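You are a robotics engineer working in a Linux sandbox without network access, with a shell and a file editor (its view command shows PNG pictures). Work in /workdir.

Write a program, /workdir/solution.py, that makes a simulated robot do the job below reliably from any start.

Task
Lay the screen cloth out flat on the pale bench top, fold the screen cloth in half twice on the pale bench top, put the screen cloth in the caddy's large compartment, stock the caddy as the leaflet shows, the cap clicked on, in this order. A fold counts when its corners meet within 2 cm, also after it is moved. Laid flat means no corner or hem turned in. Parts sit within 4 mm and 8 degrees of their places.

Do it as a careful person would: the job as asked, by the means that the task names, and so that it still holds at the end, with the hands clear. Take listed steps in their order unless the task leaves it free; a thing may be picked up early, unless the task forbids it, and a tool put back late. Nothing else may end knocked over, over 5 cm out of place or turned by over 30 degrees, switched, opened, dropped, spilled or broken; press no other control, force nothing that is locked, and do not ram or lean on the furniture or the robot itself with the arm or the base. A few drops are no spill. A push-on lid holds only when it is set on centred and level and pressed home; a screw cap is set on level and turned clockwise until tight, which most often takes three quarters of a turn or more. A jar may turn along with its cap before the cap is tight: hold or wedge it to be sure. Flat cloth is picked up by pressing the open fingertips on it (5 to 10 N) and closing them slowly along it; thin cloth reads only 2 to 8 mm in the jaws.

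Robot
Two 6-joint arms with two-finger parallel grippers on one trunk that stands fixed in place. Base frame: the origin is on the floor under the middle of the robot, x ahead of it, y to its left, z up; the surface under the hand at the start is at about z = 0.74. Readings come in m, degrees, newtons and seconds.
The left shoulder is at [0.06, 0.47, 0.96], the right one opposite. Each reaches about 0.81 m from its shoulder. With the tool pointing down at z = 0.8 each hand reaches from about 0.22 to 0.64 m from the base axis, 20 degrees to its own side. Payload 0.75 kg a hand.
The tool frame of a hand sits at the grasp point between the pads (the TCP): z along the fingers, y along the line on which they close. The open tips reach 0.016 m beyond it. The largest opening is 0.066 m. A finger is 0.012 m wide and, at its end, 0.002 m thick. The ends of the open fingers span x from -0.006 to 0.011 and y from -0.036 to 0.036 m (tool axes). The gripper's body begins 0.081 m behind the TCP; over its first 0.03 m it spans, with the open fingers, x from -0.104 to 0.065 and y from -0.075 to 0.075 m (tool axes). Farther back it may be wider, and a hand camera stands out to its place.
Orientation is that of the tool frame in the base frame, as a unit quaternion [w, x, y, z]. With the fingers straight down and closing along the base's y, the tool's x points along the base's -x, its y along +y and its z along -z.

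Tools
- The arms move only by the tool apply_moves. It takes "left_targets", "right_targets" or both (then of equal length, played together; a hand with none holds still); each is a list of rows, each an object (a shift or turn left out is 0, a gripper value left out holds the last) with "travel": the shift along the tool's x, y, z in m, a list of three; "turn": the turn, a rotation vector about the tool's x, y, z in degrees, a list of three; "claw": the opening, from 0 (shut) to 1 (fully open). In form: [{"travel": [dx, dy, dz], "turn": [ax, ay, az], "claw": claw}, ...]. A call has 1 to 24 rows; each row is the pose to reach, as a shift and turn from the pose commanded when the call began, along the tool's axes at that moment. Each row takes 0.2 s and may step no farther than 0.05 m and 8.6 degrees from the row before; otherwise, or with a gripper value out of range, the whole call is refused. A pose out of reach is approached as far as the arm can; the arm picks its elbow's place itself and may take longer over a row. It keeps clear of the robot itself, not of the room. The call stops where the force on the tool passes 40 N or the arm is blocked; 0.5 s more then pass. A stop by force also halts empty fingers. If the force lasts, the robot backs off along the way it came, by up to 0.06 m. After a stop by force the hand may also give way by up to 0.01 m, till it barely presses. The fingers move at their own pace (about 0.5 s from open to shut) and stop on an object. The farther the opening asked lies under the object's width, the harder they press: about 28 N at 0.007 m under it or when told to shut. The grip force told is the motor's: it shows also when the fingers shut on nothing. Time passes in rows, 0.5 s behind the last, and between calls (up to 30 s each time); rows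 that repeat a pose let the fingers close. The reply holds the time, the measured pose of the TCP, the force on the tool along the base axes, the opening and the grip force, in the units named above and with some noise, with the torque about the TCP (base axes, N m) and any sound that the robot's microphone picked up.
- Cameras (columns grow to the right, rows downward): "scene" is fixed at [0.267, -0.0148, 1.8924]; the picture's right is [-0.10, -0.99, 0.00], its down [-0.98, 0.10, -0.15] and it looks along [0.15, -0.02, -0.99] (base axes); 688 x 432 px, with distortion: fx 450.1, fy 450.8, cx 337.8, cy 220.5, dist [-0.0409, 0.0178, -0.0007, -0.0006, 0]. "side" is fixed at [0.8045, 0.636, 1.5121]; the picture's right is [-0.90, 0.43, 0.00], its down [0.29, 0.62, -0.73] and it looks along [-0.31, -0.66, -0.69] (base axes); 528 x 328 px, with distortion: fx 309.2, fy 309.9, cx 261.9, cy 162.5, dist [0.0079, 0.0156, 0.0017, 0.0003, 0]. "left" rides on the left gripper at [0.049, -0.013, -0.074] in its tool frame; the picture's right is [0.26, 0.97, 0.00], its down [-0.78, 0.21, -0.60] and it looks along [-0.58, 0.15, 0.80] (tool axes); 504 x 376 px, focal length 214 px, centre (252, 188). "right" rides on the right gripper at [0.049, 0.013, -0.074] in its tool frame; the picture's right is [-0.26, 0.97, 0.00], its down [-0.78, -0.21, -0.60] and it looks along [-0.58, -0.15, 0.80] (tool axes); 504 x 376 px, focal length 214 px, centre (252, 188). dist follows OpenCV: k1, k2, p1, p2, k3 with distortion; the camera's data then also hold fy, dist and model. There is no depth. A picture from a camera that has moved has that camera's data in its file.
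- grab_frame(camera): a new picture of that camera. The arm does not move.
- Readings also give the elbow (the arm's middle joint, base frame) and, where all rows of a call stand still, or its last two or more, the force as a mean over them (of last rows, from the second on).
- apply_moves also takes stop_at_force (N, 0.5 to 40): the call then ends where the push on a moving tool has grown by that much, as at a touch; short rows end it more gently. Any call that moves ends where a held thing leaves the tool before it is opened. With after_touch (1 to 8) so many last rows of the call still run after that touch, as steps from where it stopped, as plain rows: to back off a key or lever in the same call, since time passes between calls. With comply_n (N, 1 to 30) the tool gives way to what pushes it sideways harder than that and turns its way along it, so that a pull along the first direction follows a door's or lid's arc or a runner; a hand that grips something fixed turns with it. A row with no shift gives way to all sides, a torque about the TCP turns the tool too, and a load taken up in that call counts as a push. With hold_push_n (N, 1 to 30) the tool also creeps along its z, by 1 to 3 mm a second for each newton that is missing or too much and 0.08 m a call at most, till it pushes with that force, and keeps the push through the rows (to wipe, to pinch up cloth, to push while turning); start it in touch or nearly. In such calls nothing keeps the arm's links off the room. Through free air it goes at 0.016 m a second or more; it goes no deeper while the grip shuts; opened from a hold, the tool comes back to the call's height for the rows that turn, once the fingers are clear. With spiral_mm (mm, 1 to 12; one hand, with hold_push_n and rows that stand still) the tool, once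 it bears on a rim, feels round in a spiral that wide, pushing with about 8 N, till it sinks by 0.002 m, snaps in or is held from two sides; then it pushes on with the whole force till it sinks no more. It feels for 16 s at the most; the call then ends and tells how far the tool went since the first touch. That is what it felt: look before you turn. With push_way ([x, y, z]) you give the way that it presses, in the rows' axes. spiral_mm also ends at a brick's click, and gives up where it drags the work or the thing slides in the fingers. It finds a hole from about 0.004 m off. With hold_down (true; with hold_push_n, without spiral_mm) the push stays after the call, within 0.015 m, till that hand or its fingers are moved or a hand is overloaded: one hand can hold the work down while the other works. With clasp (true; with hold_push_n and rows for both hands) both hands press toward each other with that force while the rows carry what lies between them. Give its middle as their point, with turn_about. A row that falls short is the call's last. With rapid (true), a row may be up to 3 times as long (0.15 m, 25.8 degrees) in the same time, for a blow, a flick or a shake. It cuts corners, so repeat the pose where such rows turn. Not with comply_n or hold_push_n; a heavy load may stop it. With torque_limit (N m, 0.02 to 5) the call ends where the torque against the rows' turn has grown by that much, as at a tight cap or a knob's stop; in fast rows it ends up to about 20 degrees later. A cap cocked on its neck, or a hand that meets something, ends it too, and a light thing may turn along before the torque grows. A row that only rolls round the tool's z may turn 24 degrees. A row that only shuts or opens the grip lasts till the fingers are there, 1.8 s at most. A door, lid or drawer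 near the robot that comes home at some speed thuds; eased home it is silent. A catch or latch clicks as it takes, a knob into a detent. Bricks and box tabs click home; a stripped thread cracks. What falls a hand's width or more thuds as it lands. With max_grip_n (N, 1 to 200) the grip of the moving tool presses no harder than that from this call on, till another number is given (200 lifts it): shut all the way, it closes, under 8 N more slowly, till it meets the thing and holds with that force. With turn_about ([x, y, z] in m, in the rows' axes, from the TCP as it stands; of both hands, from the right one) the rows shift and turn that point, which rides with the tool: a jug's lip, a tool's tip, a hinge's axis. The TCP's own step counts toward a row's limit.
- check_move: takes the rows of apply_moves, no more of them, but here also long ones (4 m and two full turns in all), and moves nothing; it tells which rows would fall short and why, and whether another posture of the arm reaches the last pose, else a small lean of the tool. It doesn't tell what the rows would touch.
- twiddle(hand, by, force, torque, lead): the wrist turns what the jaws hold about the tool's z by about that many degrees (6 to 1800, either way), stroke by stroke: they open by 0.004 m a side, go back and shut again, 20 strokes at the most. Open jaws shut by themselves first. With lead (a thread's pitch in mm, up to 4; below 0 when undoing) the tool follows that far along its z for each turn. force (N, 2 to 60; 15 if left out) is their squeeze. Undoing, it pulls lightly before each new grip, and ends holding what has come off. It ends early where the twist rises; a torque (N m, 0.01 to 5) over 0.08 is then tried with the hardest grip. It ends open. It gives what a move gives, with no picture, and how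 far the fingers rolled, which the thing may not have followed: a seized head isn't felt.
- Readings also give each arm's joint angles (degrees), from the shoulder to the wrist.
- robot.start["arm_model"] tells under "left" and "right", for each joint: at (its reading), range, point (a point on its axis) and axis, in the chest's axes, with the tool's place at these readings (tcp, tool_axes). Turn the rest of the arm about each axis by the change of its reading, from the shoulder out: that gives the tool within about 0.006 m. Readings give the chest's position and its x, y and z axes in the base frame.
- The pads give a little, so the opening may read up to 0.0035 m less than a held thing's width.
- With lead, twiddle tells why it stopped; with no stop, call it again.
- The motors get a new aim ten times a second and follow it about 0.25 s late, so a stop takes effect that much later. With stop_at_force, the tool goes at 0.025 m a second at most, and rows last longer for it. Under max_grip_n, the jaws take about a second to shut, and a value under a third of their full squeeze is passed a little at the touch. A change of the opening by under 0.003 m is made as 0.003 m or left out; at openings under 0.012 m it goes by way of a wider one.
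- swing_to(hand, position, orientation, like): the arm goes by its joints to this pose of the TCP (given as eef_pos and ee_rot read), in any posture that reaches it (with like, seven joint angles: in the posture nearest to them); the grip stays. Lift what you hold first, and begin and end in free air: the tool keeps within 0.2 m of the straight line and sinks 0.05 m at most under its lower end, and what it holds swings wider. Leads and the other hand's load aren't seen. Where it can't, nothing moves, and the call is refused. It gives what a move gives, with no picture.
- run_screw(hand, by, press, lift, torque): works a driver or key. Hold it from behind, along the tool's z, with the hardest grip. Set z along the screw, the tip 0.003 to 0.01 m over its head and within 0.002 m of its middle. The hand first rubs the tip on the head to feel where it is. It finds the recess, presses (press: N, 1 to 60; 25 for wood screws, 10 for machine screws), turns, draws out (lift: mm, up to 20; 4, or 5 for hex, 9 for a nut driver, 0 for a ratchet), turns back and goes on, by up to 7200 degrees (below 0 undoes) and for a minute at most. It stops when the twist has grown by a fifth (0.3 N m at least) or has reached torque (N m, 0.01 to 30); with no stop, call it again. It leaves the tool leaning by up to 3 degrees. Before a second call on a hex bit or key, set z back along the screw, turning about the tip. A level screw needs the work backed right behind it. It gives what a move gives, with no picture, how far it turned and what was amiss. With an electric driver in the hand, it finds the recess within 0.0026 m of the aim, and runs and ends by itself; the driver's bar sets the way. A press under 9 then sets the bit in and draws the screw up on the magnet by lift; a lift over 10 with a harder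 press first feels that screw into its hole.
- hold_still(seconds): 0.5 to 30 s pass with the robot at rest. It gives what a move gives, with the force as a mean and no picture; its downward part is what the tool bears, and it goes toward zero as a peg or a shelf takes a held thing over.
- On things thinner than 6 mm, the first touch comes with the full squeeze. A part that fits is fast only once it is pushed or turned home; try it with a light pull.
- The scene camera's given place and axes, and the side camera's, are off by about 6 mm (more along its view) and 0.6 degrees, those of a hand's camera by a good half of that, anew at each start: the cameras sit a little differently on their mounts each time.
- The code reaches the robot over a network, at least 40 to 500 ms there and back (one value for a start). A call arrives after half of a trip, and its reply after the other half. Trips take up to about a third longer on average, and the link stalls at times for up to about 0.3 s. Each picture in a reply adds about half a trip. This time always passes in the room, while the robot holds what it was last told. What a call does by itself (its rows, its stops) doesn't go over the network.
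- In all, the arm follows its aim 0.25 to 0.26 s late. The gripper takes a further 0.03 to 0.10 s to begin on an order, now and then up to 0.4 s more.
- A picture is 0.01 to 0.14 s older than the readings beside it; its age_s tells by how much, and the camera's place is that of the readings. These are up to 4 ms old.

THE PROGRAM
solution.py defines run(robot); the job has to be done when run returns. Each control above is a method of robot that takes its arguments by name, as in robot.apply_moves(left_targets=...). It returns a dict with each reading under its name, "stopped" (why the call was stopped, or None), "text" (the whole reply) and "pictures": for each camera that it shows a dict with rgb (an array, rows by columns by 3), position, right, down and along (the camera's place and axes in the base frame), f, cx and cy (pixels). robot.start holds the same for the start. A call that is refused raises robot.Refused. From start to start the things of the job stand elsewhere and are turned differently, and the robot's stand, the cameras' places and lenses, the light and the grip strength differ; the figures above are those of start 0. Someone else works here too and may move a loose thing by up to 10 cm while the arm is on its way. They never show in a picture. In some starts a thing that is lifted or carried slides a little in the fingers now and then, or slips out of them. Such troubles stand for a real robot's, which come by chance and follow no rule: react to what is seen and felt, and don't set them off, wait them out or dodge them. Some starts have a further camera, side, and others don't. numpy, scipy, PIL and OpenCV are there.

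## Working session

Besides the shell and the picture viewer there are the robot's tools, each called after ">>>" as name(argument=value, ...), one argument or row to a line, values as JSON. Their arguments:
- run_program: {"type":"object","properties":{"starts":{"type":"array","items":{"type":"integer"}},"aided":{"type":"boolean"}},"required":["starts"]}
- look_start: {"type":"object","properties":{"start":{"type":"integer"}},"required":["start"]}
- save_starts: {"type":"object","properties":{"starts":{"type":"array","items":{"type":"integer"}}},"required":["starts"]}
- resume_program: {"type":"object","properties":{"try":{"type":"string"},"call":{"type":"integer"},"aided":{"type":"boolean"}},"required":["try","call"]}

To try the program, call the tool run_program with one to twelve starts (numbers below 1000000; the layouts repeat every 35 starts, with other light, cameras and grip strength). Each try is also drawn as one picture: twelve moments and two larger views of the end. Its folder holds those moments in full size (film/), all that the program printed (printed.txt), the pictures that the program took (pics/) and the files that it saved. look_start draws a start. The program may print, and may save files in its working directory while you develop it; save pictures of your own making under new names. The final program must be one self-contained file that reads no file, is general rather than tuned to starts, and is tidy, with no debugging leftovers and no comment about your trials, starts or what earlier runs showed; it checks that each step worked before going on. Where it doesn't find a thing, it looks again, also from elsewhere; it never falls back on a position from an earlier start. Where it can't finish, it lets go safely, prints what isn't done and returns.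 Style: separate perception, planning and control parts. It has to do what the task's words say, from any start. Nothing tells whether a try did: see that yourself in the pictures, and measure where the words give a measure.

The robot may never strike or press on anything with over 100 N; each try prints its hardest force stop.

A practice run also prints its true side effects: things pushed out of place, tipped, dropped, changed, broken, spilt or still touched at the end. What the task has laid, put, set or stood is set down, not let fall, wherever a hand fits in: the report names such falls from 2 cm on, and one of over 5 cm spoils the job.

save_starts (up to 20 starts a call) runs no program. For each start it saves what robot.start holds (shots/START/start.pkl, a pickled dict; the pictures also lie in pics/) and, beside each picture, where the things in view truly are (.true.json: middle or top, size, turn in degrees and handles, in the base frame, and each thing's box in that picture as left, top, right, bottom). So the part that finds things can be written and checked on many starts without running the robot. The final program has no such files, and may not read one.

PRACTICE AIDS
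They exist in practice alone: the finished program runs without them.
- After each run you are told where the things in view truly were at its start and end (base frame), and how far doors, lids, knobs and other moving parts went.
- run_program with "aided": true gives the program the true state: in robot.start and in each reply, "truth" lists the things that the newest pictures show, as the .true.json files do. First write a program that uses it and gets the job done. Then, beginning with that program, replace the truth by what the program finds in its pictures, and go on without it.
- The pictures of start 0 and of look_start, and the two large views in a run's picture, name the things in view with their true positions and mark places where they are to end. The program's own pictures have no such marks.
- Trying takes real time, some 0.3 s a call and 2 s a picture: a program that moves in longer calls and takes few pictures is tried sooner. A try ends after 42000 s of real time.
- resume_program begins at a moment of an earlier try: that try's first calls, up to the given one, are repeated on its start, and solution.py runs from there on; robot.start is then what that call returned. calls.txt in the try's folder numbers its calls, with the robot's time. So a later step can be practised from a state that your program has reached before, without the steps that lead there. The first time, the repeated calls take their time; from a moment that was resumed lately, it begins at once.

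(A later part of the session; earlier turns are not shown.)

```bash
cd /workdir; cat src/50_control.py src/51_cloth_skills.py
```

```text
# ======================================================================================
# Control: soft arms that follow true poses
# ======================================================================================

ROW_TIME, ROWS_PER_CALL = 0.2, 24
ROW_SHIFT, ROW_TURN = 0.048, 8.2


def quaternion(axes):
    x, y, z, w = Rotation.from_matrix(axes).as_quat()
    return [float(w), float(x), float(y), float(z)]


def eased(count):
    """Shares of a way after each of count rows, with a soft start and stop."""
    t = np.arange(1, count + 1) / count
    return t - 0.6 * np.sin(2 * np.pi * t) / (2 * np.pi)


def rows_needed(start, goal, speed):
    turn = np.degrees(length(turn_vector(start.axes.T @ goal.axes)))
    return int(np.ceil(1.6 * max(length(goal.place - start.place) / (speed * ROW_TIME), turn / 7.0, 0.6)))


def straight(start, goal, speed=0.15, count=None):
    """Poses that take the fingertips along a straight line."""
    turn = turn_vector(start.axes.T @ goal.axes)
    return [Pose.with_tip(start.tip + t * (goal.tip - start.tip), start.axes @ turn_matrix(t * turn))
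            for t in eased(count or rows_needed(start, goal, speed))]


def around(side, start, goal, speed=0.2):
    """Poses that take the hand round its shoulder, never twisting the wrist past its stop."""
    def coordinates(pose):
        reach = pose.place - SHOULDER[side]
        axes = rot_z(-heading(reach)) @ pose.axes
        axis = np.cross(-UP, axes[:, 2])
        lean = unit(axis) * np.arctan2(length(axis), -axes[2, 2])
        twist = heading((turn_matrix(-lean) @ axes @ FINGERS_DOWN)[:, 0])
        return np.r_[heading(reach), length(reach[:2]), reach[2], twist, lean]

    def pose_at(c):
        return Pose(SHOULDER[side] + at_height(c[1] * direction(c[0]), c[2]),
                    rot_z(c[0]) @ turn_matrix(c[4:]) @ rot_z(c[3]) @ FINGERS_DOWN)

    first, change = coordinates(start), coordinates(goal) - coordinates(start)
    fine = [pose_at(first + t * change) for t in np.linspace(0, 1, 9)]
    count = int(np.ceil(sum(rows_needed(a, b, speed) - 0.5 for a, b in zip(fine, fine[1:]))))
    return [pose_at(first + t * change) for t in eased(count)]


class Arm:
    """One arm: its errors, where it was told to be, and where the motors say it is."""

    def __init__(self, side):
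        self.side, self.errors = side, ArmErrors(side)
        self.joints = self.command = self.aim = None
        self.way, self.trim = np.ones(6), np.zeros(6)
        self.width = self.opening = FULL_OPENING
        self.force, self.in_step = np.zeros(3), False

    def update(self, reply):
        w, x, y, z = reply[self.side + "_ee_rot"]
        read = Pose(np.array(reply[self.side + "_eef_pos"]), Rotation.from_quat([x, y, z, w]).as_matrix())
        self.joints, self.width = inverse(self.side, read), reply[self.side + "_gripper_width"]
        self.force = np.array(reply.get(self.side + "_mean force", reply[self.side + "_contact_force"]))

    @property
    def pose(self):
        return self.errors.true_pose(self.joints)

    @property
    def goal(self):
        return self.errors.true_pose(self.aim)

    def lag(self):
        """By how much each joint stays off its command, from weight and from friction."""
        shoulder, elbow, wrist = gravity_levers(self.aim)
        sag = np.array([0, 3.0 * shoulder, 1.6 * elbow, 0, 1.2 * wrist, 0])
        friction = np.array([0.13, 0.17 + 1.7 * shoulder, 0.45, 0.08, 0.2, 0.18])
        return sag - friction * self.way + self.trim

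    def command_for(self, pose):
        """Take aim at a true pose and give the pose to command for it."""
        aim = self.errors.motor_angles(pose)
        self.way = np.clip(self.way + (aim - self.aim) / 0.08, -1, 1)
        self.aim = aim
        return forward(self.side, aim - self.lag())

    def lost_command(self):
        """After a stop, the commanded pose is the measured one."""
        self.aim, self.way, self.in_step = self.joints.copy(), np.zeros(6), False
        self.command = forward(self.side, self.aim)


class Rig:
    """The robot: moves in true poses, and pictures with true camera poses."""

    def __init__(self, robot):
        self.robot, self.arms = robot, {side: Arm(side) for side in SIDES}
        self.scene_pose, self.reply, self.heard = None, None, ""
        self.take(robot.start)
        for arm in self.arms.values():
            arm.lost_command()

    def take(self, reply):
        self.reply, self.heard = reply, self.heard + str(reply.get("heard") or "")
        for arm in self.arms.values():
            arm.update(reply)
        return reply

    @property
    def errors(self):
        return {side: arm.errors for side, arm in self.arms.items()}

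    def swing(self, side, pose):
        """Go to a pose through free air; this also makes the commanded pose known exactly."""
        arm = self.arms[side]
        for short in (0.0, 0.01, 0.03):
            arm.trim, arm.in_step = np.zeros(6), True
            arm.command = arm.command_for(pose.shifted(short * unit(SHOULDER[side] - pose.place)))
            try:
                if self.take(self.robot.swing_to(hand=side, position=arm.command.place.tolist(),
                                                 orientation=quaternion(arm.command.axes)))["stopped"]:
                    arm.lost_command()
                return
            except self.robot.Refused:
                log('REFUSED swing', side, traceback.format_exc()[-300:])  #D
                arm.lost_command()
        raise Mishap(f"the {side} arm cannot get to its pose")

    def play(self, paths, openings=None, **options):
        """Follow a list of true poses with each hand named; openings gives widths, one or one a row."""
        openings = openings or {}
        count = max([len(path) for path in paths.values()] + [np.size(widths) for widths in openings.values()])
        padded = lambda items: list(items) + [items[-1]] * (count - len(items))
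        sides = [side for side in SIDES if side in paths or side in openings]
        commands = {side: [self.arms[side].command_for(pose) for pose in padded(paths[side])] if side in paths
                    else [self.arms[side].command] * count for side in sides}
        widths = {side: padded(np.atleast_1d(openings[side])) for side in openings}
        steps, last = [], {side: self.arms[side].command for side in sides}
        for i in range(count):
            pieces = max(self.pieces(last[side], commands[side][i]) for side in sides)
            for k in range(1, pieces + 1):
                steps.append({side: (self.between(last[side], commands[side][i], k / pieces),
                                     widths[side][i] if side in widths else None) for side in sides})
            last = {side: commands[side][i] for side in sides}
        size = int(np.ceil(len(steps) / np.ceil(len(steps) / ROWS_PER_CALL)))
        for first in range(0, len(steps), size):
            chunk = steps[first:first + size]
            rows = {side + "_targets": [self.row(self.arms[side], *step[side]) for step in chunk] for side in sides}
            reply = self.take(self.robot.apply_moves(**rows, **options))
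            for side in sides:
                self.arms[side].command, width = chunk[-1][side]
                if width is not None:
                    self.arms[side].opening = width
                if reply["stopped"]:
                    self.arms[side].lost_command()
            if reply["stopped"]:
                break
        return reply

    @staticmethod
    def pieces(start, goal):
        turn = np.degrees(length(turn_vector(start.axes.T @ goal.axes)))
        return int(max(length(goal.place - start.place) / ROW_SHIFT, turn / ROW_TURN)) + 1

    @staticmethod
    def between(start, goal, share):
        return Pose(start.place + share * (goal.place - start.place),
                    start.axes @ turn_matrix(share * turn_vector(start.axes.T @ goal.axes)))

    @staticmethod
    def row(arm, pose, width):
        row = {"travel": arm.command.local(pose.place).tolist(),
               "turn": np.degrees(turn_vector(arm.command.axes.T @ pose.axes)).tolist()}
        if width is not None:
            row["claw"] = float(np.clip(width / FULL_OPENING, 0, 1))
        return row

    def move(self, side, *poses, speed=0.15, opening=None, **options):
        """Go straight through the poses, one after the other."""
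        stations = [self.arms[side].goal, *poses]
        path = [pose for a, b in zip(stations, stations[1:]) for pose in straight(a, b, speed)]
        return self.play({side: path}, None if opening is None else {side: opening}, **options)

    def glide(self, goals, speed=0.15, openings=None, **options):
        """Take each hand named straight to its goal, all in the same time."""
        count = max(rows_needed(self.arms[side].goal, goal, speed) for side, goal in goals.items())
        return self.play({side: straight(self.arms[side].goal, goal, count=count) for side, goal in goals.items()},
                         openings, **options)

    def travel(self, goals, speed=0.25, openings=None):
        """Take each hand named round its shoulder to its goal, clear of the other arm."""
        paths = transit({side: arm.goal for side, arm in self.arms.items()}, goals, speed)
        if paths is None:
            for side in SIDES:
                self.play({side: around(side, self.arms[side].goal, stowed(side), speed)})
            paths = transit({side: arm.goal for side, arm in self.arms.items()}, goals, speed)
        if paths is None:
            raise Mishap("the arms are in each other's way")
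        return self.play(paths, openings)

    def resume(self, side):
        """After a stop or a move that fell short, make the commanded pose known again."""
        self.swing(side, self.arms[side].pose.shifted(UP * 0.01))

    def withdraw(self, side):
        """Draw the hand back along its fingers to a safe height."""
        arm = self.arms[side]
        if arm.pose.tip[2] < SAFE_Z - 0.018:
            self.move(side, drawn_back(arm.goal))
        if not arm.in_step or length(arm.pose.tip - arm.goal.tip) > 0.006:
            self.resume(side)
            if arm.pose.tip[2] < SAFE_Z - 0.018:
                self.move(side, drawn_back(arm.goal))

    def stow(self, *sides):
        for side in sides:
            self.withdraw(side)
        away = [side for side in sides if length(self.arms[side].goal.place - stowed(side).place) > 0.02]
        if away:
            self.travel({side: stowed(side) for side in away}, speed=0.3)

    def fetch(self, side, pose, opening):
        """Bring one empty hand to a pose in free air, with the other out of the way."""
        self.stow(*(other for other in SIDES if other != side))
        self.withdraw(side)
        self.travel({side: pose}, openings={side: opening})
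        self.withdraw(side)

    def settle(self, side, tolerance=0.001, tries=3):
        """In free air, trim the command until the hand is at its goal."""
        arm = self.arms[side]
        for _ in range(tries):
            if length(arm.pose.tip - arm.goal.tip) < tolerance:
                break
            error = arm.aim - arm.joints
            turned = (error * arm.way < 0) & (abs(error) > 0.1)
            arm.trim -= np.where(turned, 0.0, error * (abs(error) > 0.03))
            arm.way = np.where(turned, np.sign(error), arm.way)
            self.play({side: [arm.goal] * 2})

    def ease_down(self, side, pose):
        """Come down to a pose in free air by small steps, trimming the command after each."""
        arm = self.arms[side]
        for height in (0.007, 0.0035, 0.0):
            self.play({side: straight(arm.goal, pose.shifted(UP * height), speed=0.04) + [pose.shifted(UP * height)]})
            arm.trim -= np.clip(0.8 * (arm.aim - arm.joints), -0.4, 0.4)

    def grip(self, openings, rows=3, **options):
        """Take the fingers of each hand named to a width, evenly over some rows."""
        widths = {side: np.linspace(self.arms[side].width, width, rows + 1)[1:] for side, width in openings.items()}
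        return self.play({}, widths, **options)

    def look(self, camera, frames=1):
        pictures = [self.robot.grab_frame(camera=camera)["pictures"][camera] for _ in range(frames)]
        view = View({**pictures[-1], "rgb": np.mean([picture["rgb"] for picture in pictures], axis=0, dtype=np.float32)})
        if camera in SIDES:
            axes = view.pose.axes @ CAMERA_AXES[camera].T
            view.joints = inverse(camera, Pose(view.pose.place - axes @ CAMERA_PLACE[camera], axes))
            arm = self.arms[camera]
            view.pose, view.hidden = arm.errors.camera_pose(view.joints), finger_mask(view, arm.errors.camera_on_hand(), arm.width)
        elif self.scene_pose is not None:
            view.pose = self.scene_pose
        return view


# ======================================================================================
# Control: pinching, stretching and laying the cloth
# ======================================================================================

CLOTH_HELD = 0.0009               # shut fingers read less than this when they are empty
FOUR_LAYERS = 0.0024              # and more than this with a ridge of the doubled cloth between them
LET_GO = 0.032                    # at a smaller opening the cloth clings to the fingers


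def follow(rig, paths, **options):
    """Follow paths with hands that hold the cloth."""
    stopped = rig.play(paths, **options)["stopped"]
    if stopped or any(rig.arms[side].width < CLOTH_HELD for side in paths):
        raise Mishap(f"the cloth is not in the fingers, or the hand was stopped: {stopped}")


def close_slowly(rig, grips):
    """Shut the fingers over rows that all but stand still, so that they move at the rows' pace."""
    rows = max(8, round(max(grip.opening for grip in grips.values()) / 0.0055))
    rig.play({side: [rig.arms[side].goal.shifted(UP * 0.0002 * (row % 2)) for row in range(rows + 3)] for side in grips},
             {side: np.linspace(grip.opening, 0, rows + 1)[1:] for side, grip in grips.items()})


def check_hold(rig, sides, least=CLOTH_HELD):
    log('hold', [rig.arms[side].width for side in sides])  #D
    if any(rig.arms[side].width < least for side in sides):
        raise Mishap("the fingers have not caught the cloth")


def bear_down(rig, sides, force):
    """Let the hands creep down till they press on the bench with that force."""
    return rig.play({side: [rig.arms[side].goal] * 5 for side in sides}, hold_push_n=force)


def lift_off(rig, sides, height=0.035):
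    """Lift the hands from the bench; having crept, they need their commanded poses made known again."""
    goals = {side: rig.arms[side].goal.shifted(UP * height) for side in sides}
    rig.play({side: straight(rig.arms[side].goal, goal.shifted(-UP * 0.01), count=3) for side, goal in goals.items()})
    for side, goal in goals.items():
        rig.swing(side, goal)


def come_down(rig, grips, heights=(0.012, 0.007, 0.003, 0.001)):
    """Bring the hands over the places of some pinches, and down till they all but touch."""
    rig.travel({side: grip.hovering(rig.arms[side].errors) for side, grip in grips.items()}, openings={side: grip.opening for side, grip in grips.items()})
    stopped = rig.glide({side: grip.above(0.018) for side, grip in grips.items()}, 0.2, max_grip_n=200)["stopped"]
    if stopped or any(length(rig.arms[side].pose.tip - rig.arms[side].goal.tip) > 0.012 for side in grips):
        raise Mishap("a hand met something on its way to the cloth")
    rig.play({side: [grip.above(height) for height in heights] for side, grip in grips.items()})


def pinch(rig, grips, force=6.0, lift=0.035):
    """Press the open fingertips on the cloth, close them slowly, and lift a little."""
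    come_down(rig, grips)
    bear_down(rig, grips, force)
    log('pressed', {side: rig.arms[side].force.round().tolist() for side in grips})  #D
    close_slowly(rig, grips)
    log('pinched', {side: (mm(grip.place), round(grip.yaw), grip.tilt, rig.arms[side].width, mm(rig.arms[side].pose.tip - grip.above(0).tip), round(float(rig.arms[side].force[2]))) for side, grip in grips.items()})  #D
    lift_off(rig, grips, lift)
    check_hold(rig, grips)


def crease(rig, side, grips):
    """Pinch the doubled cloth at its fold, where both layers rise, and work that ridge inwards grip by grip."""
    pinch(rig, {side: grips[0]}, 4.0, SPINE_LIFT)
    for grip in grips[1:]:
        rig.grip({side: grip.opening})
        rig.move(side, grip.above(0.007), speed=0.06)
        close_slowly(rig, {side: grip})
        rig.move(side, grip.above(SPINE_LIFT), speed=0.06)
    check_hold(rig, [side], FOUR_LAYERS)


def scoop(rig, side, grip):
    """Take the folded cloth by its spine: the outer finger skims the bench and turns the spine up against the other."""
    come_down(rig, {side: grip}, (0.013, 0.009, 0.006, 0.005))
    close_slowly(rig, {side: grip})
    log('scooped', mm(rig.arms[side].pose.tip - grip.above(0).tip))  #D
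    rig.move(side, grip.above(SPINE_LIFT), speed=0.06)
    check_hold(rig, [side], FOUR_LAYERS)


def stretch(rig, key, twists):
    """Draw the hands apart till the cloth between them is taut; give the bar's key then."""
    gap = lambda: length(rig.arms["left"].pose.tip - rig.arms["right"].pose.tip)
    while key[4] < 0.42:
        wider = key + [0, 0, 0, 0, 0.014]
        paths = bar_paths(rig.errors, [key, wider], twists)
        if paths is None:
            break
        follow(rig, paths)
        key = wider
        if key[4] - gap() > 0.006:
            break
    log('taut', mm(gap()), mm(key[4]), [rig.arms[side].width for side in SIDES])  #D
    return np.r_[key[:4], gap() - TUNE['slack']]


def sweep(rig, goals, opening=0.0):
    """Press the fingertips down and take them along the bench to their goals, opening evenly on the way; then lift them."""
    shares = np.r_[[0.0] * 5, eased(12), 1.0]
    rig.play({side: [rig.arms[side].goal] * 5 + straight(rig.arms[side].goal, goal, count=12) for side, goal in goals.items()},
             {side: rig.arms[side].opening * (1 - shares) + opening * shares for side in goals}, hold_push_n=TUNE['press'])
    log('swept', {s: (a.width, mm(a.goal.tip[:2]), mm(a.pose.tip - a.goal.tip), a.force.round().tolist()) for s, a in rig.arms.items() if s in goals})  #D
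    film(rig, 'swept', goals)  #D
    lift_off(rig, goals)


def lay_and_iron(rig, paths):
    """Follow paths down to the bench. On their level rest, the fingers press and open, which draws their ridge out of the cloth."""
    count = 1 + sum(pose.tip[2] > paths["left"][-1].tip[2] + 0.001 for pose in paths["left"])
    follow(rig, {side: path[:count] for side, path in paths.items()})
    rig.grip({side: 0.012 for side in paths}, rows=2)
    film(rig, 'down', paths)  #D
    sweep(rig, {side: path[-1] for side, path in paths.items()}, FULL_OPENING - 0.003)


def draw_along(rig, presses, shifts):
    """Press on the cloth at two places and shift them: apart, to take out the pleats between, or both the same way."""
    come_down(rig, presses)
    sweep(rig, {side: rig.arms[side].goal.shifted(np.r_[shift, 0]) for side, shift in shifts.items()})


def stroke(rig, side, start, end):
    come_down(rig, {side: start})
    film(rig, 'stroke', [side])  #D
    sweep(rig, {side: end.above(0.001)}, end.opening)


def release(rig, sides):
    """Let go of the cloth and lift the hands clear of it; give the places where they were."""
    places = np.array([rig.arms[side].pose.tip[:2] for side in sides])
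    if any(rig.arms[side].opening < LET_GO for side in sides):
        rig.grip({side: LET_GO for side in sides}, rows=2)
    rig.glide({side: rig.arms[side].goal.shifted(UP * 0.05) for side in sides}, speed=0.12)
    return places


def slip_out(rig, side):
    """Let go with a slanted hand: draw the lower finger out from under the cloth before lifting."""
    rig.grip({side: LET_GO}, rows=2)
    out = rig.arms[side].goal.shifted(-0.05 * rig.arms[side].goal.axes[:, 2])
    rig.move(side, out, out.shifted(UP * (SAFE_Z - out.tip[2])))


def put_down_anyhow(rig, bench):
    """After a mishap, lower whatever of the cloth is still held on to the bench and let go."""
    for side in SIDES:
        if not rig.arms[side].in_step:
            rig.resume(side)
    held = [side for side in SIDES if rig.arms[side].opening < 0.01 and rig.arms[side].width > CLOTH_HELD]
    if len(held) == 1 and rig.arms[held[0]].pose.tip[2] > SAFE_Z:
        arm = rig.arms[held[0]]
        rig.stow(*(side for side in SIDES if side not in held))
        rig.travel({arm.side: over_work_area(arm.errors, bench, arm.pose.tip[2])})
        rig.move(arm.side, over_work_area(arm.errors, bench, BENCH_Z + 0.05))
    elif held:
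        rig.glide({side: rig.arms[side].goal.shifted(UP * min(BENCH_Z + 0.05 - rig.arms[side].goal.tip[2], 0)) for side in held})
    rig.grip({side: 0.05 for side in SIDES}, rows=2)
```

```bash
cd /workdir; cat src/33_plan_cloth.py src/63_cloth_jobs.py src/64_fold_jobs.py src/70_run.py
```

```text
# ======================================================================================
# Planning: spreading the cloth
# ======================================================================================

TUNE = dict(inset=0.023, side=0.013, press=3.0, slack=0.002, deep=0.052, opening=0.045, dside=0.018, back=0.7, pull=0.05, extra=0.02)
HEM_GAP = CLOTH_SIDE - 0.024      # between two pinches at the ends of a hem
TOWARDS = {180 + turn: (turn / 25) ** 2 for turn in range(-40, 41, 10)}
AWAY = {turn: (turn / 25) ** 2 for turn in range(-40, 41, 10)}


def tip_spot(cloth, tip, ridge, slack, inset=0.027):
    return Spot(cloth.points[tip] - inset * cloth.outward(tip), ridge, slack)


def hem_spots(cloth, tips):
    """Spots by two tips. At a square corner the pinch lies close to the side, clear of the hem between them."""
    ends = cloth.points[list(tips)]
    full = np.array([cloth.full_corner(tip) for tip in tips])
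    ends = np.where(length(full - ends)[:, None] < 0.009, (full + ends) / 2, ends)
    along = unit(ends[1] - ends[0])
    inward = np.array([-along[1], along[0]]) * np.sign(np.cross(np.r_[along, 0], np.r_[cloth.middle - ends[0], 0])[2])
    spots = []
    for tip, end, way in zip(tips, ends, (along, -along)):
        spot, square = tip_spot(cloth, tip, heading(along), 75), end + TUNE['side'] * way + TUNE['inset'] * inward
        spots.append(replace(spot, place=square) if cloth.depth(square)[0] > 0.009 else spot)
    return spots


def tip_doubt(cloth, tip):
    """What speaks against a tip of the outline being one of the cloth's corners."""
    near, far = cloth.angles(0.018)[tip], cloth.angles(0.045)[tip]
    return (max(near - 105, 0) / 18) ** 2 + (max(far - 100, 0) / 22) ** 2


def tip_pairs(cloth, last_held):
    """Pairs of tips with what speaks against them: the ends of a hem are best, opposite corners next."""
    pairs = []
    for tips in itertools.combinations(cloth.tips()[:8], 2):
        ends = cloth.points[list(tips)]
        span = length(ends[1] - ends[0])
        hem = ((span - 0.287) / (0.022 if span > 0.287 else 0.04)) ** 2 + min((cloth.bulge(*tips) / 0.025) ** 2, 2.5)
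        diagonal = 3.5 + ((span - 0.4) / 0.07) ** 2 + 10 * (cloth.share > 0.62)
        held = (cdist(ends, last_held) < 0.06).any(1).sum()
        pairs.append((min(hem, diagonal) + sum(tip_doubt(cloth, tip) for tip in tips) + (0, 0.5, 8)[held], tips))
    return sorted(pairs, key=lambda pair: pair[0])


def plan_two_hands(errors, bench, last_held):
    """The best two pinches for stretching the cloth; or None."""
    cloth, solids = bench.cloth, bench.solids()
    best = (7.0 if cloth.share < 0.35 else 10.0 if cloth.share < 0.62 else 14.0, None)
    for cost, tips in tip_pairs(cloth, last_held):
        for order in (tips, tips[::-1]) if cost < best[0] else ():
            for grips in itertools.islice(pinch_pairs(errors, hem_spots(cloth, order), solids), 6):
                total = cost + 0.3 * sum(grip.cost for grip in grips.values())
                if total < best[0] and paths_clear(raising_bar(errors, bench, grips)[0], solids):
                    best = total, grips
    log('pairs', [(round(float(c), 1), mm(cloth.points[t[0]]), mm(cloth.points[t[1]])) for c, t in tip_pairs(cloth, last_held)[:3]], 'best %.1f' % best[0])  #D
    return best[1]


def raising_bar(errors, bench, grips):
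    """Paths that lift the cloth by two pinches and bring it before the robot, and the bar's key there."""
    key, twists = bar_between(grips, 0.035)
    top = np.array([bench.corner[0] / 2 + 0.31, bench.work_area().middle[1] / 2 + 0.05, BENCH_Z + 0.34, -90, key[4]])
    halfway = np.r_[0.6 * key[:2] + 0.2 * (bench.cloth.middle + top[:2]), BENCH_Z + 0.2, key[3:]]
    return bar_paths(errors, [key, halfway, top], twists), top


def plan_bar_lay(errors, bench, key, twists, trail):
    """Paths that take a cloth that hangs from two hands down to the bench, and their heading; None if there are none."""
    best = np.inf, None
    for cost, end, way in trail.sites(bench, SIDES, key[4])[:30]:
        keys = trail.keys(end, way, wrap(way, 180) - 90, key[4])
        over = np.r_[keys[0, :2], max(keys[0, 2], min(key[2], keys[0, 2] + 0.03)), keys[0, 3:]]
        last = bar_paths(errors, keys[[-1, -1]], twists) if cost < best[0] else None
        cost += sum((path[-1].axes[2, 1] / 0.08) ** 2 for path in last.values()) if last else np.inf
        if cost < best[0] and paths_clear(paths := bar_paths(errors, [key, over, *keys], twists), bench.solids()):
            best = cost, (paths, way)
            log('site', mm(end), way, 'cost %.1f' % cost)  #D
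    return best[1]


def whole_hems(cloth, last_held):
    """The ends of the stretches of outline that look like whole hems, with what speaks against each; best first."""
    if cloth.share > 0.7:
        frame = cloth.frame()
        hems = [(frame[[k - 1, k]], 0.0) for k in range(4)]
    else:
        hems = [(cloth.points[list(tips)], 1 + sum(tip_doubt(cloth, tip) for tip in tips))
                for tips in itertools.combinations(cloth.tips()[:8], 2)]
    rated = []
    for ends, doubt in hems:
        doubt += ((length(ends[1] - ends[0]) - 0.29) / 0.015) ** 2 + ((np.minimum(cloth.depth(ends), 0) / 0.02) ** 2).sum()
        doubt += (abs(cloth.depth(np.linspace(*ends, 9)[2:-2])).max() / 0.012) ** 2
        rated.append((doubt + 3.0 * (cdist(ends, last_held) < 0.09).any(1).all(), ends))
    return sorted(rated, key=lambda hem: hem[0])


def deep_spots(cloth, ends, tries):
    """Spots by the two sides, so far inside a hem that a flap of cloth is left beyond the fingers."""
    along = unit(ends[1] - ends[0])
    inward = unit(cloth.middle - ends[0] - along * (along @ (cloth.middle - ends[0])))
    spots = []
    for end, way in zip(ends, (along, -along)):
        places = end + (TUNE['deep'] + 0.003 * tries) * inward + np.arange(-0.02, 0.06, 0.002)[:, None] * way
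        inside = np.min([cloth.depth(places + off * inward) for off in (-0.02, 0, 0.02)], axis=0) > TUNE['dside'] - 0.003 + 0.004 * tries
        spots += [Spot(place, heading(along), 15, TUNE['opening']) for place in places[inside][:1]]
    return spots


def plan_deep_hold(errors, bench, last_held, tries):
    """Pinches well inside a hem that lies out whole; or None."""
    best, solids = (5.0, None), bench.solids()
    for doubt, ends in whole_hems(bench.cloth, last_held):
        spots = deep_spots(bench.cloth, ends, tries) if doubt < best[0] else []
        for order in (spots, spots[::-1]) if len(spots) == 2 else ():
            for grips in itertools.islice(pinch_pairs(errors, order, solids), 6):
                cost = doubt + 0.5 * sum(grip.cost for grip in grips.values())
                if cost < best[0] and paths_clear(raising_bar(errors, bench, grips)[0], solids):
                    best = cost, grips
    log('hems', [(round(float(c), 1), mm(e.mean(0))) for c, e in whole_hems(bench.cloth, last_held)[:4]], 'best %.1f' % best[0])  #D
    return best[1]


def presses_at(errors, bench, rim, inward, shift):
    """The ways for shut fingers to press on the cloth just inside a point of its rim and shift it, best first."""
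    places = rim + np.arange(0.02, 0.1, 0.004)[:, None] * inward
    found, solids = [], bench.solids()
    for place in places[bench.cloth.depth(places) > 0.017][:7:3]:
        for turn in (0, -40, 40, -80, 80) if len(found) < 3 else ():
            yaw = heading(place - SHOULDER[errors.side][:2]) + turn
            tilt = max(level_tilt(errors.side, at_height(at, BENCH_Z - 0.005), yaw) for at in (place, place + shift))
            options = (Pinch(place, yaw, tilt + more, 0.0, ((tilt + more) / 30) ** 2 + (length(place - rim) / 0.04) ** 2 + (turn / 200) ** 2)
                       for more in (0, 15, -15))
            found += itertools.islice((press for press in options if press.possible(errors, solids)
                                       and replace(press, place=place + shift).possible(errors, solids)), 1)
    return sorted(found, key=lambda press: press.cost)


def plan_draw(errors, bench, options):
    """The best of some options (cost, two points of the rim, the ways in from them, their shifts): its points,
    and the hands' presses and shifts; or None."""
    best = np.inf, None
    for (cost, *ends), order in itertools.product(sorted(options, key=lambda option: option[0]), (1, -1)):
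        ways = [presses_at(errors[side], bench, *end) if cost < best[0] else [] for side, *end in zip(SIDES[::order], *ends)]
        for pair in itertools.product(*ways):
            total, presses = cost + pair[0].cost + pair[1].cost, dict(zip(SIDES[::order], pair))
            if total < best[0] and both_fit(errors, presses):
                best = total, (ends[0], presses, dict(zip(SIDES[::order], ends[2])))
    return best[1]


def slack_lines(cloth):
    """Lines across the cloth that are too short, each with its lack. A pull along the weave cannot do harm,
    but a diagonal must not be drawn longer than the weave allows, or it rises in a ridge."""
    frame, weave = cloth.frame(), cloth.weave()
    spans = length(weave[:, :, 1] - weave[:, :, 0])
    diagonal = length(np.minimum(spans.max(1), CLOTH_SIDE - 0.002))
    lines = [(ends, CLOTH_SIDE - span) for ends, span in zip(weave.reshape(-1, 2, 2), spans.flat) if span < CLOTH_SIDE - 0.009]
    return lines + [(ends, min(lack, 0.03)) for ends in (frame[::2], frame[1::2]) if (lack := diagonal - length(ends[1] - ends[0])) > 0.006]


def plan_pull(errors, bench, in_vain):
    """How to pull the cloth taut along a slack line, unless such a line has been pulled in vain; or None."""
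    options = []
    for (ends, lack), share in itertools.product(slack_lines(bench.cloth), (0.5, 0.3, 0.7, 0.1, 0.9)):
        inward = unit(ends[::-1] - ends)
        shifts = -inward * (lack * np.array([[share], [1 - share]]) + TUNE['extra'] / 2)
        cramped = ((np.maximum(0.02 - room_at(bench, ends + shifts), 0) / 0.015) ** 2).sum()
        if all(abs(inward[0] @ unit(other[1] - other[0])) < 0.9 for other in in_vain):
            options.append((cramped + abs(share - 0.5) - lack / 0.008, ends, inward, shifts))
    log('slack', [(mm(e.mean(0)), round(float(heading(e[1] - e[0]))), round(1000 * l)) for e, l in slack_lines(bench.cloth)])  #D
    return plan_draw(errors, bench, options)


def plan_stroke(errors, bench, corner):
    """How one finger pins the cloth inside a turned-up corner while the other sweeps out over it:
    the hand, and its grips at the start and at the end; or None."""
    outward, solids, options = unit(corner - bench.cloth.middle), bench.solids(), []
    width = min(0.02 - 2 * bench.cloth.depth(corner)[0], FULL_OPENING - 0.004)
    for side in SIDES:
        for end in pinches(errors[side], Spot(corner - (width / 2 - 0.002) * outward, heading(outward) + 90, 15, width + 0.004), solids):
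            end = end.dipping(heading(-outward), 3)
            start = replace(end, place=end.place - (end.opening - 0.006) / 2 * outward, opening=0.006)
            options += [(side, start, end)] if start.possible(errors[side], solids) else []
    return min(options, key=lambda option: option[2].cost, default=None)


def plan_slide(errors, bench):
    """How to draw a flat cloth by its leading hem to where it has more room; or None."""
    frame, options = bench.cloth.frame(), []
    room = lambda shift: min(room_at(bench, bench.cloth.points + shift).min(), 0.015)
    for k, turn, way in itertools.product(range(4), (-45, 0, 45), (0.015, 0.03, 0.045)):
        corners = frame[[k - 1, k]]
        ahead = direction(heading(corners.mean(0) - bench.cloth.middle) + turn)
        if room(way * ahead) > room(0) + 0.005:
            options.append(((0.015 - room(way * ahead)) / 0.002 + abs(turn) / 45 + way / 0.03,
                            corners, unit(bench.cloth.middle - corners), np.array([(way + 0.008) * ahead] * 2)))
    return plan_draw(errors, bench, options)


def sheet_shape(gap, hang, ahead=0.035):
    """The outline of a cloth that trails behind a bar: a triangle behind a long bar, else a rectangle."""
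    half = gap / 2 + 0.012
    back = 0.03 if gap > 0.33 else half
    return [(ahead, half), (-hang, back), (-hang, -back), (ahead, -half)]


def inner_spots(bench):
    """Spots well inside a cloth whose tips no hand can get at; they may lie in the caddy or on the tray."""
    cloth = bench.cloth
    places = np.vstack([cloth.middle, (cloth.middle + cloth.points[::len(cloth.points) // 6]) / 2])
    return [Spot(place, 0, 90, 0.045, BENCH_Z + 2 * LINING * (bench.floor_at(place) > BENCH_Z))
            for place in places[(cloth.depth(places) > 0.015) & (bench.floor_at(places) > 0)]]


def plan_one_hand(errors, bench, last_held, tries):
    """A pinch at a tip, and a path that lets the cloth hang from it and lays it out as a strip; or None."""
    cloth, solids, options = bench.cloth, bench.solids(), []
    tips = cloth.tips(widest=170)
    for tip, side in itertools.product(tips[:8], SIDES):
        spot = tip_spot(cloth, tip, heading(cloth.outward(tip)) + 90, 90, 0.025 + 0.006 * min(tries, 3))
        held_before = len(last_held) and length(last_held - spot.place).min() < 0.04
        merit = length(cloth.points[tip] - cloth.middle) / 0.05 - tip_doubt(cloth, tip) - 3 * held_before
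        options += [(0.3 * grip.cost - merit, side, grip) for grip in pinches(errors[side], spot, solids)[:3]]
    for spot, side in itertools.product(inner_spots(bench) if not options else (), SIDES):
        options += [(grip.cost, side, grip) for grip in pinches(errors[side], spot, solids)[:1]]
    hang = 0.385
    for _, side, grip in sorted(options, key=lambda option: option[0]):
        trail = Trail(paying_out(hang, 0.012), [(0.02, 0), (-0.25, 0.07), (-hang, 0), (-0.25, -0.07)],
                      {-MIRROR[side] * way: ((way - 70) / 25) ** 2 for way in range(30, 101, 10)})
        for _, end, way in trail.sites(bench, [side])[:12]:
            top = at_height(cloth.middle, BENCH_Z + hang + 0.13)
            yaw = heading(end - SHOULDER[side][:2]) if abs(wrap(grip.yaw - heading(top - SHOULDER[side]))) < 100 else grip.yaw
            keys = trail.keys(end, way, yaw, 0)
            rising = [grip.key(0.035), [*(grip.place + top[:2]) / 2, BENCH_Z + 0.17, grip.yaw, 0], [*top, yaw, 0],
                      [*(keys[0, :2] + top[:2]) / 2, top[2] - 0.02, yaw, 0]]
            paths = {side: hand_path(errors[side], filled_in([*rising, *keys]))}
            if paths_clear(paths, solids):
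                log('strip', side, mm(grip.place), round(grip.yaw), grip.tilt, mm(end), way)  #D
                return {side: grip}, paths
    return None


# ======================================================================================
# The job: the cloth
# ======================================================================================

def hang_up(rig, bench, grips):
    """Lift the cloth by two pinches and pull it taut. Give the bar's key, the hands' twists and the ways to lay it down:
    it has to trail on the side of the hands on which it lay, or else the hem between them would be turned in."""
    paths, key = raising_bar(rig.errors, bench, grips)
    start, twists = bar_between(grips)
    beyond = (bench.cloth.middle - start[:2]) @ direction(start[3] + 90)
    pinch(rig, grips)
    follow(rig, paths)
    key = stretch(rig, key, twists)
    clog('hang')  #D
    return key, twists, TOWARDS if key[4] < 0.33 and beyond > 0 else AWAY


def needed(plan):
    if plan is None:
        raise Mishap("the hands have no way to do that with the cloth")
    return plan


def stretch_and_lay(rig, bench, grips):
    """Hang the cloth up by two tips and lay it down; give the places where it was let go."""
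    key, twists, ways = hang_up(rig, bench, grips)
    hang = 0.26 if abs(key[4] - HEM_GAP) < 0.03 else 0.21 if key[4] > 0.33 else 0.29
    follow(rig, needed(plan_bar_lay(rig.errors, bench, key, twists, Trail(paying_out(hang), sheet_shape(key[4], hang), ways)))[0])
    log('DID shallow', 'towards' if ways is TOWARDS else 'away', 'gap %.0f' % (1000 * key[4]))  #D
    return release(rig, SIDES)


def lay_smoothly(rig, bench, grips, last_held):
    """Hang the cloth up by two pinches well inside a hem, and lay it down so that the flap beyond them falls outwards."""
    hidden = np.clip(CLOTH_SIDE * (1 - bench.cloth.share), 0, 0.05)
    held_before = (cdist([grip.place for grip in grips.values()], last_held) < 0.09).any(1).all()
    flap, hang = TUNE['deep'] - TUNE['opening'] / 2 + (0.6 if held_before else 0.15) * hidden, CLOTH_SIDE - TUNE['deep'] - TUNE['opening'] / 2
    key, twists, ways = hang_up(rig, bench, grips)
    back, ironing = TUNE['back'] * flap, TUNE['pull']
    steps = np.add(paying_out(hang, flap + 0.017) + [(0, flap + 0.008), (back, 0.008), (back, 0.002)], [ironing - back, 0])
    trail = Trail([*steps, (0, 0.002)], sheet_shape(key[4], hang + 0.035, flap + 0.035), ways)
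    lay_and_iron(rig, needed(plan_bar_lay(rig.errors, bench, key, twists, trail))[0])
    log('DID deep', 'towards' if ways is TOWARDS else 'away', 'gap %.0f flap %.0f' % (1000 * key[4], 1000 * flap))  #D
    return np.array([arm.pose.tip[:2] for arm in rig.arms.values()])


def hang_and_lay(rig, grips, paths):
    pinch(rig, grips)
    follow(rig, paths)
    log('DID strip')  #D
    return release(rig, list(grips))


def pull_out_pleats(rig, bench):
    """Pull the cloth taut along its slack lines. A line that does not give ends in a hem that is turned in."""
    in_vain = []
    for _ in range(6):
        before = bench.cloth
        if before.share < 0.55 or not (pull := plan_pull(rig.errors, bench, in_vain)):
            return
        draw_along(rig, *pull[1:])
        log('DID pull', mm(pull[0]))  #D
        look_at_cloth(rig, bench)
        along = unit(pull[0][1] - pull[0][0])
        if bench.cloth.spread(along) < before.spread(along) + 0.0006:
            in_vain.append(pull[0])


def stroke_corners(rig, bench):
    """Stroke each corner that falls short by a little outwards."""
    stroked = [bench.cloth.middle]
    while bench.cloth.share > 0.93:
        corners = bench.cloth.full_corners()
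        lacks = -bench.cloth.depth(corners)
        corners = corners[(lacks > 0.0065) & (lacks < 0.026) & (cdist(corners, stroked).min(1) > 0.1)]
        if not len(corners):
            return
        stroked.append(corners[0])
        if plan := plan_stroke(rig.errors, bench, corners[0]):
            stroke(rig, *plan)
            log('DID k', mm(corners[0]))  #D
            look_at_cloth(rig, bench)


def smooth(rig, bench):
    """Mend what can be mended without lifting the cloth."""
    pull_out_pleats(rig, bench)
    slide_clear(rig, bench)
    stroke_corners(rig, bench)


def slide_clear(rig, bench):
    """Draw a cloth that is all but flat off the bench's edge and off the things beside it."""
    for _ in range(2):
        if bench.cloth.share > 0.9 and not lies_clear(bench) and (slide := plan_slide(rig.errors, bench)):
            draw_along(rig, *slide[1:])
            log('DID slide')  #D
            look_at_cloth(rig, bench)


def lies_clear(bench):
    return room_at(bench, bench.cloth.points).min() > 0.001


def look_at_cloth(rig, bench):
    """See how the cloth lies. If it is not on the bench it may cling to a hand: open each over the bench and look again."""
    clear_room(rig, bench)
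    for side in SIDES:
        if bench.cloth is None:
            rig.fetch(side, over_work_area(rig.arms[side].errors, bench, SAFE_Z + 0.15), rig.arms[side].opening)
            rig.move(side, over_work_area(rig.arms[side].errors, bench, BENCH_Z + 0.07))
            rig.grip({side: FULL_OPENING})
            clear_room(rig, bench)
    if bench.cloth is None:
        raise Trouble("the cloth cannot be found")
    csnap(bench.scene, bench, 'f%d' % next(SNAPS))  #D


def spread_once(rig, bench, last_held, tries):
    """Lift the cloth and lay it down again, in the best way that it offers; give the places where it was let go."""
    if grips := plan_deep_hold(rig.errors, bench, last_held, tries):
        last_held = lay_smoothly(rig, bench, grips, last_held)
        look_at_cloth(rig, bench)
        smooth(rig, bench)
        return last_held
    if grips := plan_two_hands(rig.errors, bench, last_held):
        last_held = stretch_and_lay(rig, bench, grips)
    elif plan := plan_one_hand(rig.errors, bench, last_held, tries):
        last_held = hang_and_lay(rig, *plan)
    else:
        raise Trouble("no hand can get at the cloth")
    look_at_cloth(rig, bench)
    return last_held


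def lay_flat(rig, bench, attempts=14):
    """Work on the cloth till it lies flat where the hands can fold it."""
    last_held, mishaps = np.zeros((0, 2)), 0
    for _ in range(attempts):
        if lies_flat(bench.cloth) and lies_clear(bench) and plan_first_fold(rig.errors, bench):
            return
        try:
            last_held, mishaps = spread_once(rig, bench, last_held, mishaps), 0
        except Mishap as mishap:
            log('MISHAP', mishap)  #D
            mishaps += 1
            put_down_anyhow(rig, bench)
            look_at_cloth(rig, bench)
    if not lies_flat(bench.cloth):
        raise Trouble("the cloth could not be laid out flat")


# ======================================================================================
# The job: folding the cloth and putting it in the caddy
# ======================================================================================

def fold_once(rig, bench):
    grips, paths, way = needed(plan_first_fold(rig.errors, bench))
    pinch(rig, grips)
    follow(rig, paths)
    release(rig, SIDES)
    bench.fold_faces = direction(way)


def fold_again(rig, bench):
    grips, paths, way = needed(plan_second_fold(rig.errors["right"], bench))
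    crease(rig, "right", grips)
    follow(rig, paths)
    film(rig, "f2", ["side"])  #D
    slip_out(rig, "right")
    bench.fold_faces = direction(way)


def put_in_caddy(rig, bench):
    grip, paths = needed(plan_carry(rig.errors["right"], bench))
    scoop(rig, "right", grip)
    follow(rig, paths)
    slip_out(rig, "right")


def lies_in_caddy(bench):
    return lies_folded(bench.cloth, 2) and bench.compartment().beside(bench.cloth.points).max() < 0.004


CLOTH_STEPS = [     # what is to be done, how, and what shows that it is done
    ("lay the cloth out flat", lay_flat, lambda bench: lies_flat(bench.cloth)),
    ("fold it in half", fold_once, lambda bench: lies_folded(bench.cloth, 1)),
    ("fold it in half again", fold_again, lambda bench: lies_folded(bench.cloth, 2) and lies_clear(bench)),
    ("put it in the caddy", put_in_caddy, lies_in_caddy)]


def put_cloth_away(rig, bench, done):
    """Go through the steps on the cloth, noting them in a list. A step that fails is tried again
    if the cloth still lies as before; otherwise the work on the cloth begins anew."""
    look_at_cloth(rig, bench)
    failures = in_a_row = 0
    while len(done) < len(CLOTH_STEPS):
        name, step, shows = CLOTH_STEPS[len(done)]
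        try:
            step(rig, bench)
            look_at_cloth(rig, bench)
            log('STEP', name, shows(bench), mm(bench.cloth.box()))  #D
            if not shows(bench):
                raise Mishap("the cloth does not lie as it should")
            done.append(name)
            in_a_row = 0
            stage_hook(rig, bench, len(done))  #D
        except Mishap as mishap:
            log('MISHAP', name, mishap)  #D
            put_down_anyhow(rig, bench)
            look_at_cloth(rig, bench)
            failures, in_a_row = failures + 1, in_a_row + 1
            if failures > 9:
                raise Trouble(mishap)
            if done and (in_a_row > 2 or not CLOTH_STEPS[len(done) - 1][2](bench)):
                done.clear()


# ======================================================================================
# The job: from start to end
# ======================================================================================

def still_to_do(bench, done):
    """What is not done, in words."""
    return ([name for name, _, _ in CLOTH_STEPS if name not in done]
            + [f"put the {part.name} in its place" for part in STOCKING_ORDER if not bench or part not in bench.seated])


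def wind_down(rig, bench):
    """Set down whatever is still held and take the hands away."""
    try:
        if bench:
            put_down_anyhow(rig, bench)
        rig.stow(*SIDES)
    except Trouble as trouble:
        print(f"The hands could not be taken away: {trouble}.")


def run(robot):
    rig, bench, done = Rig(robot), None, []
    rig = begin(robot)  #D
    try:
        bench = find_bench(rig, get_ready(rig))
        checkpoint(rig, 'ready')  #D
        for part in PARTS:
            search(rig, bench, part)
        put_cloth_away(rig, bench, done)
        stock_caddy(rig, bench)
        look_at_cloth(rig, bench)
        if not lies_in_caddy(bench):
            done.pop()
    except Trouble as trouble:
        log('TROUBLE', traceback.format_exc())  #D
        print(f"Stopped: {trouble}.")
        wind_down(rig, bench)
    left = still_to_do(bench, done)
    log('END', left, 'real %.0f' % (time.time() - T0))  #D
    print(f"Not done: {'; '.join(left)}." if left else "The job is done.")
```

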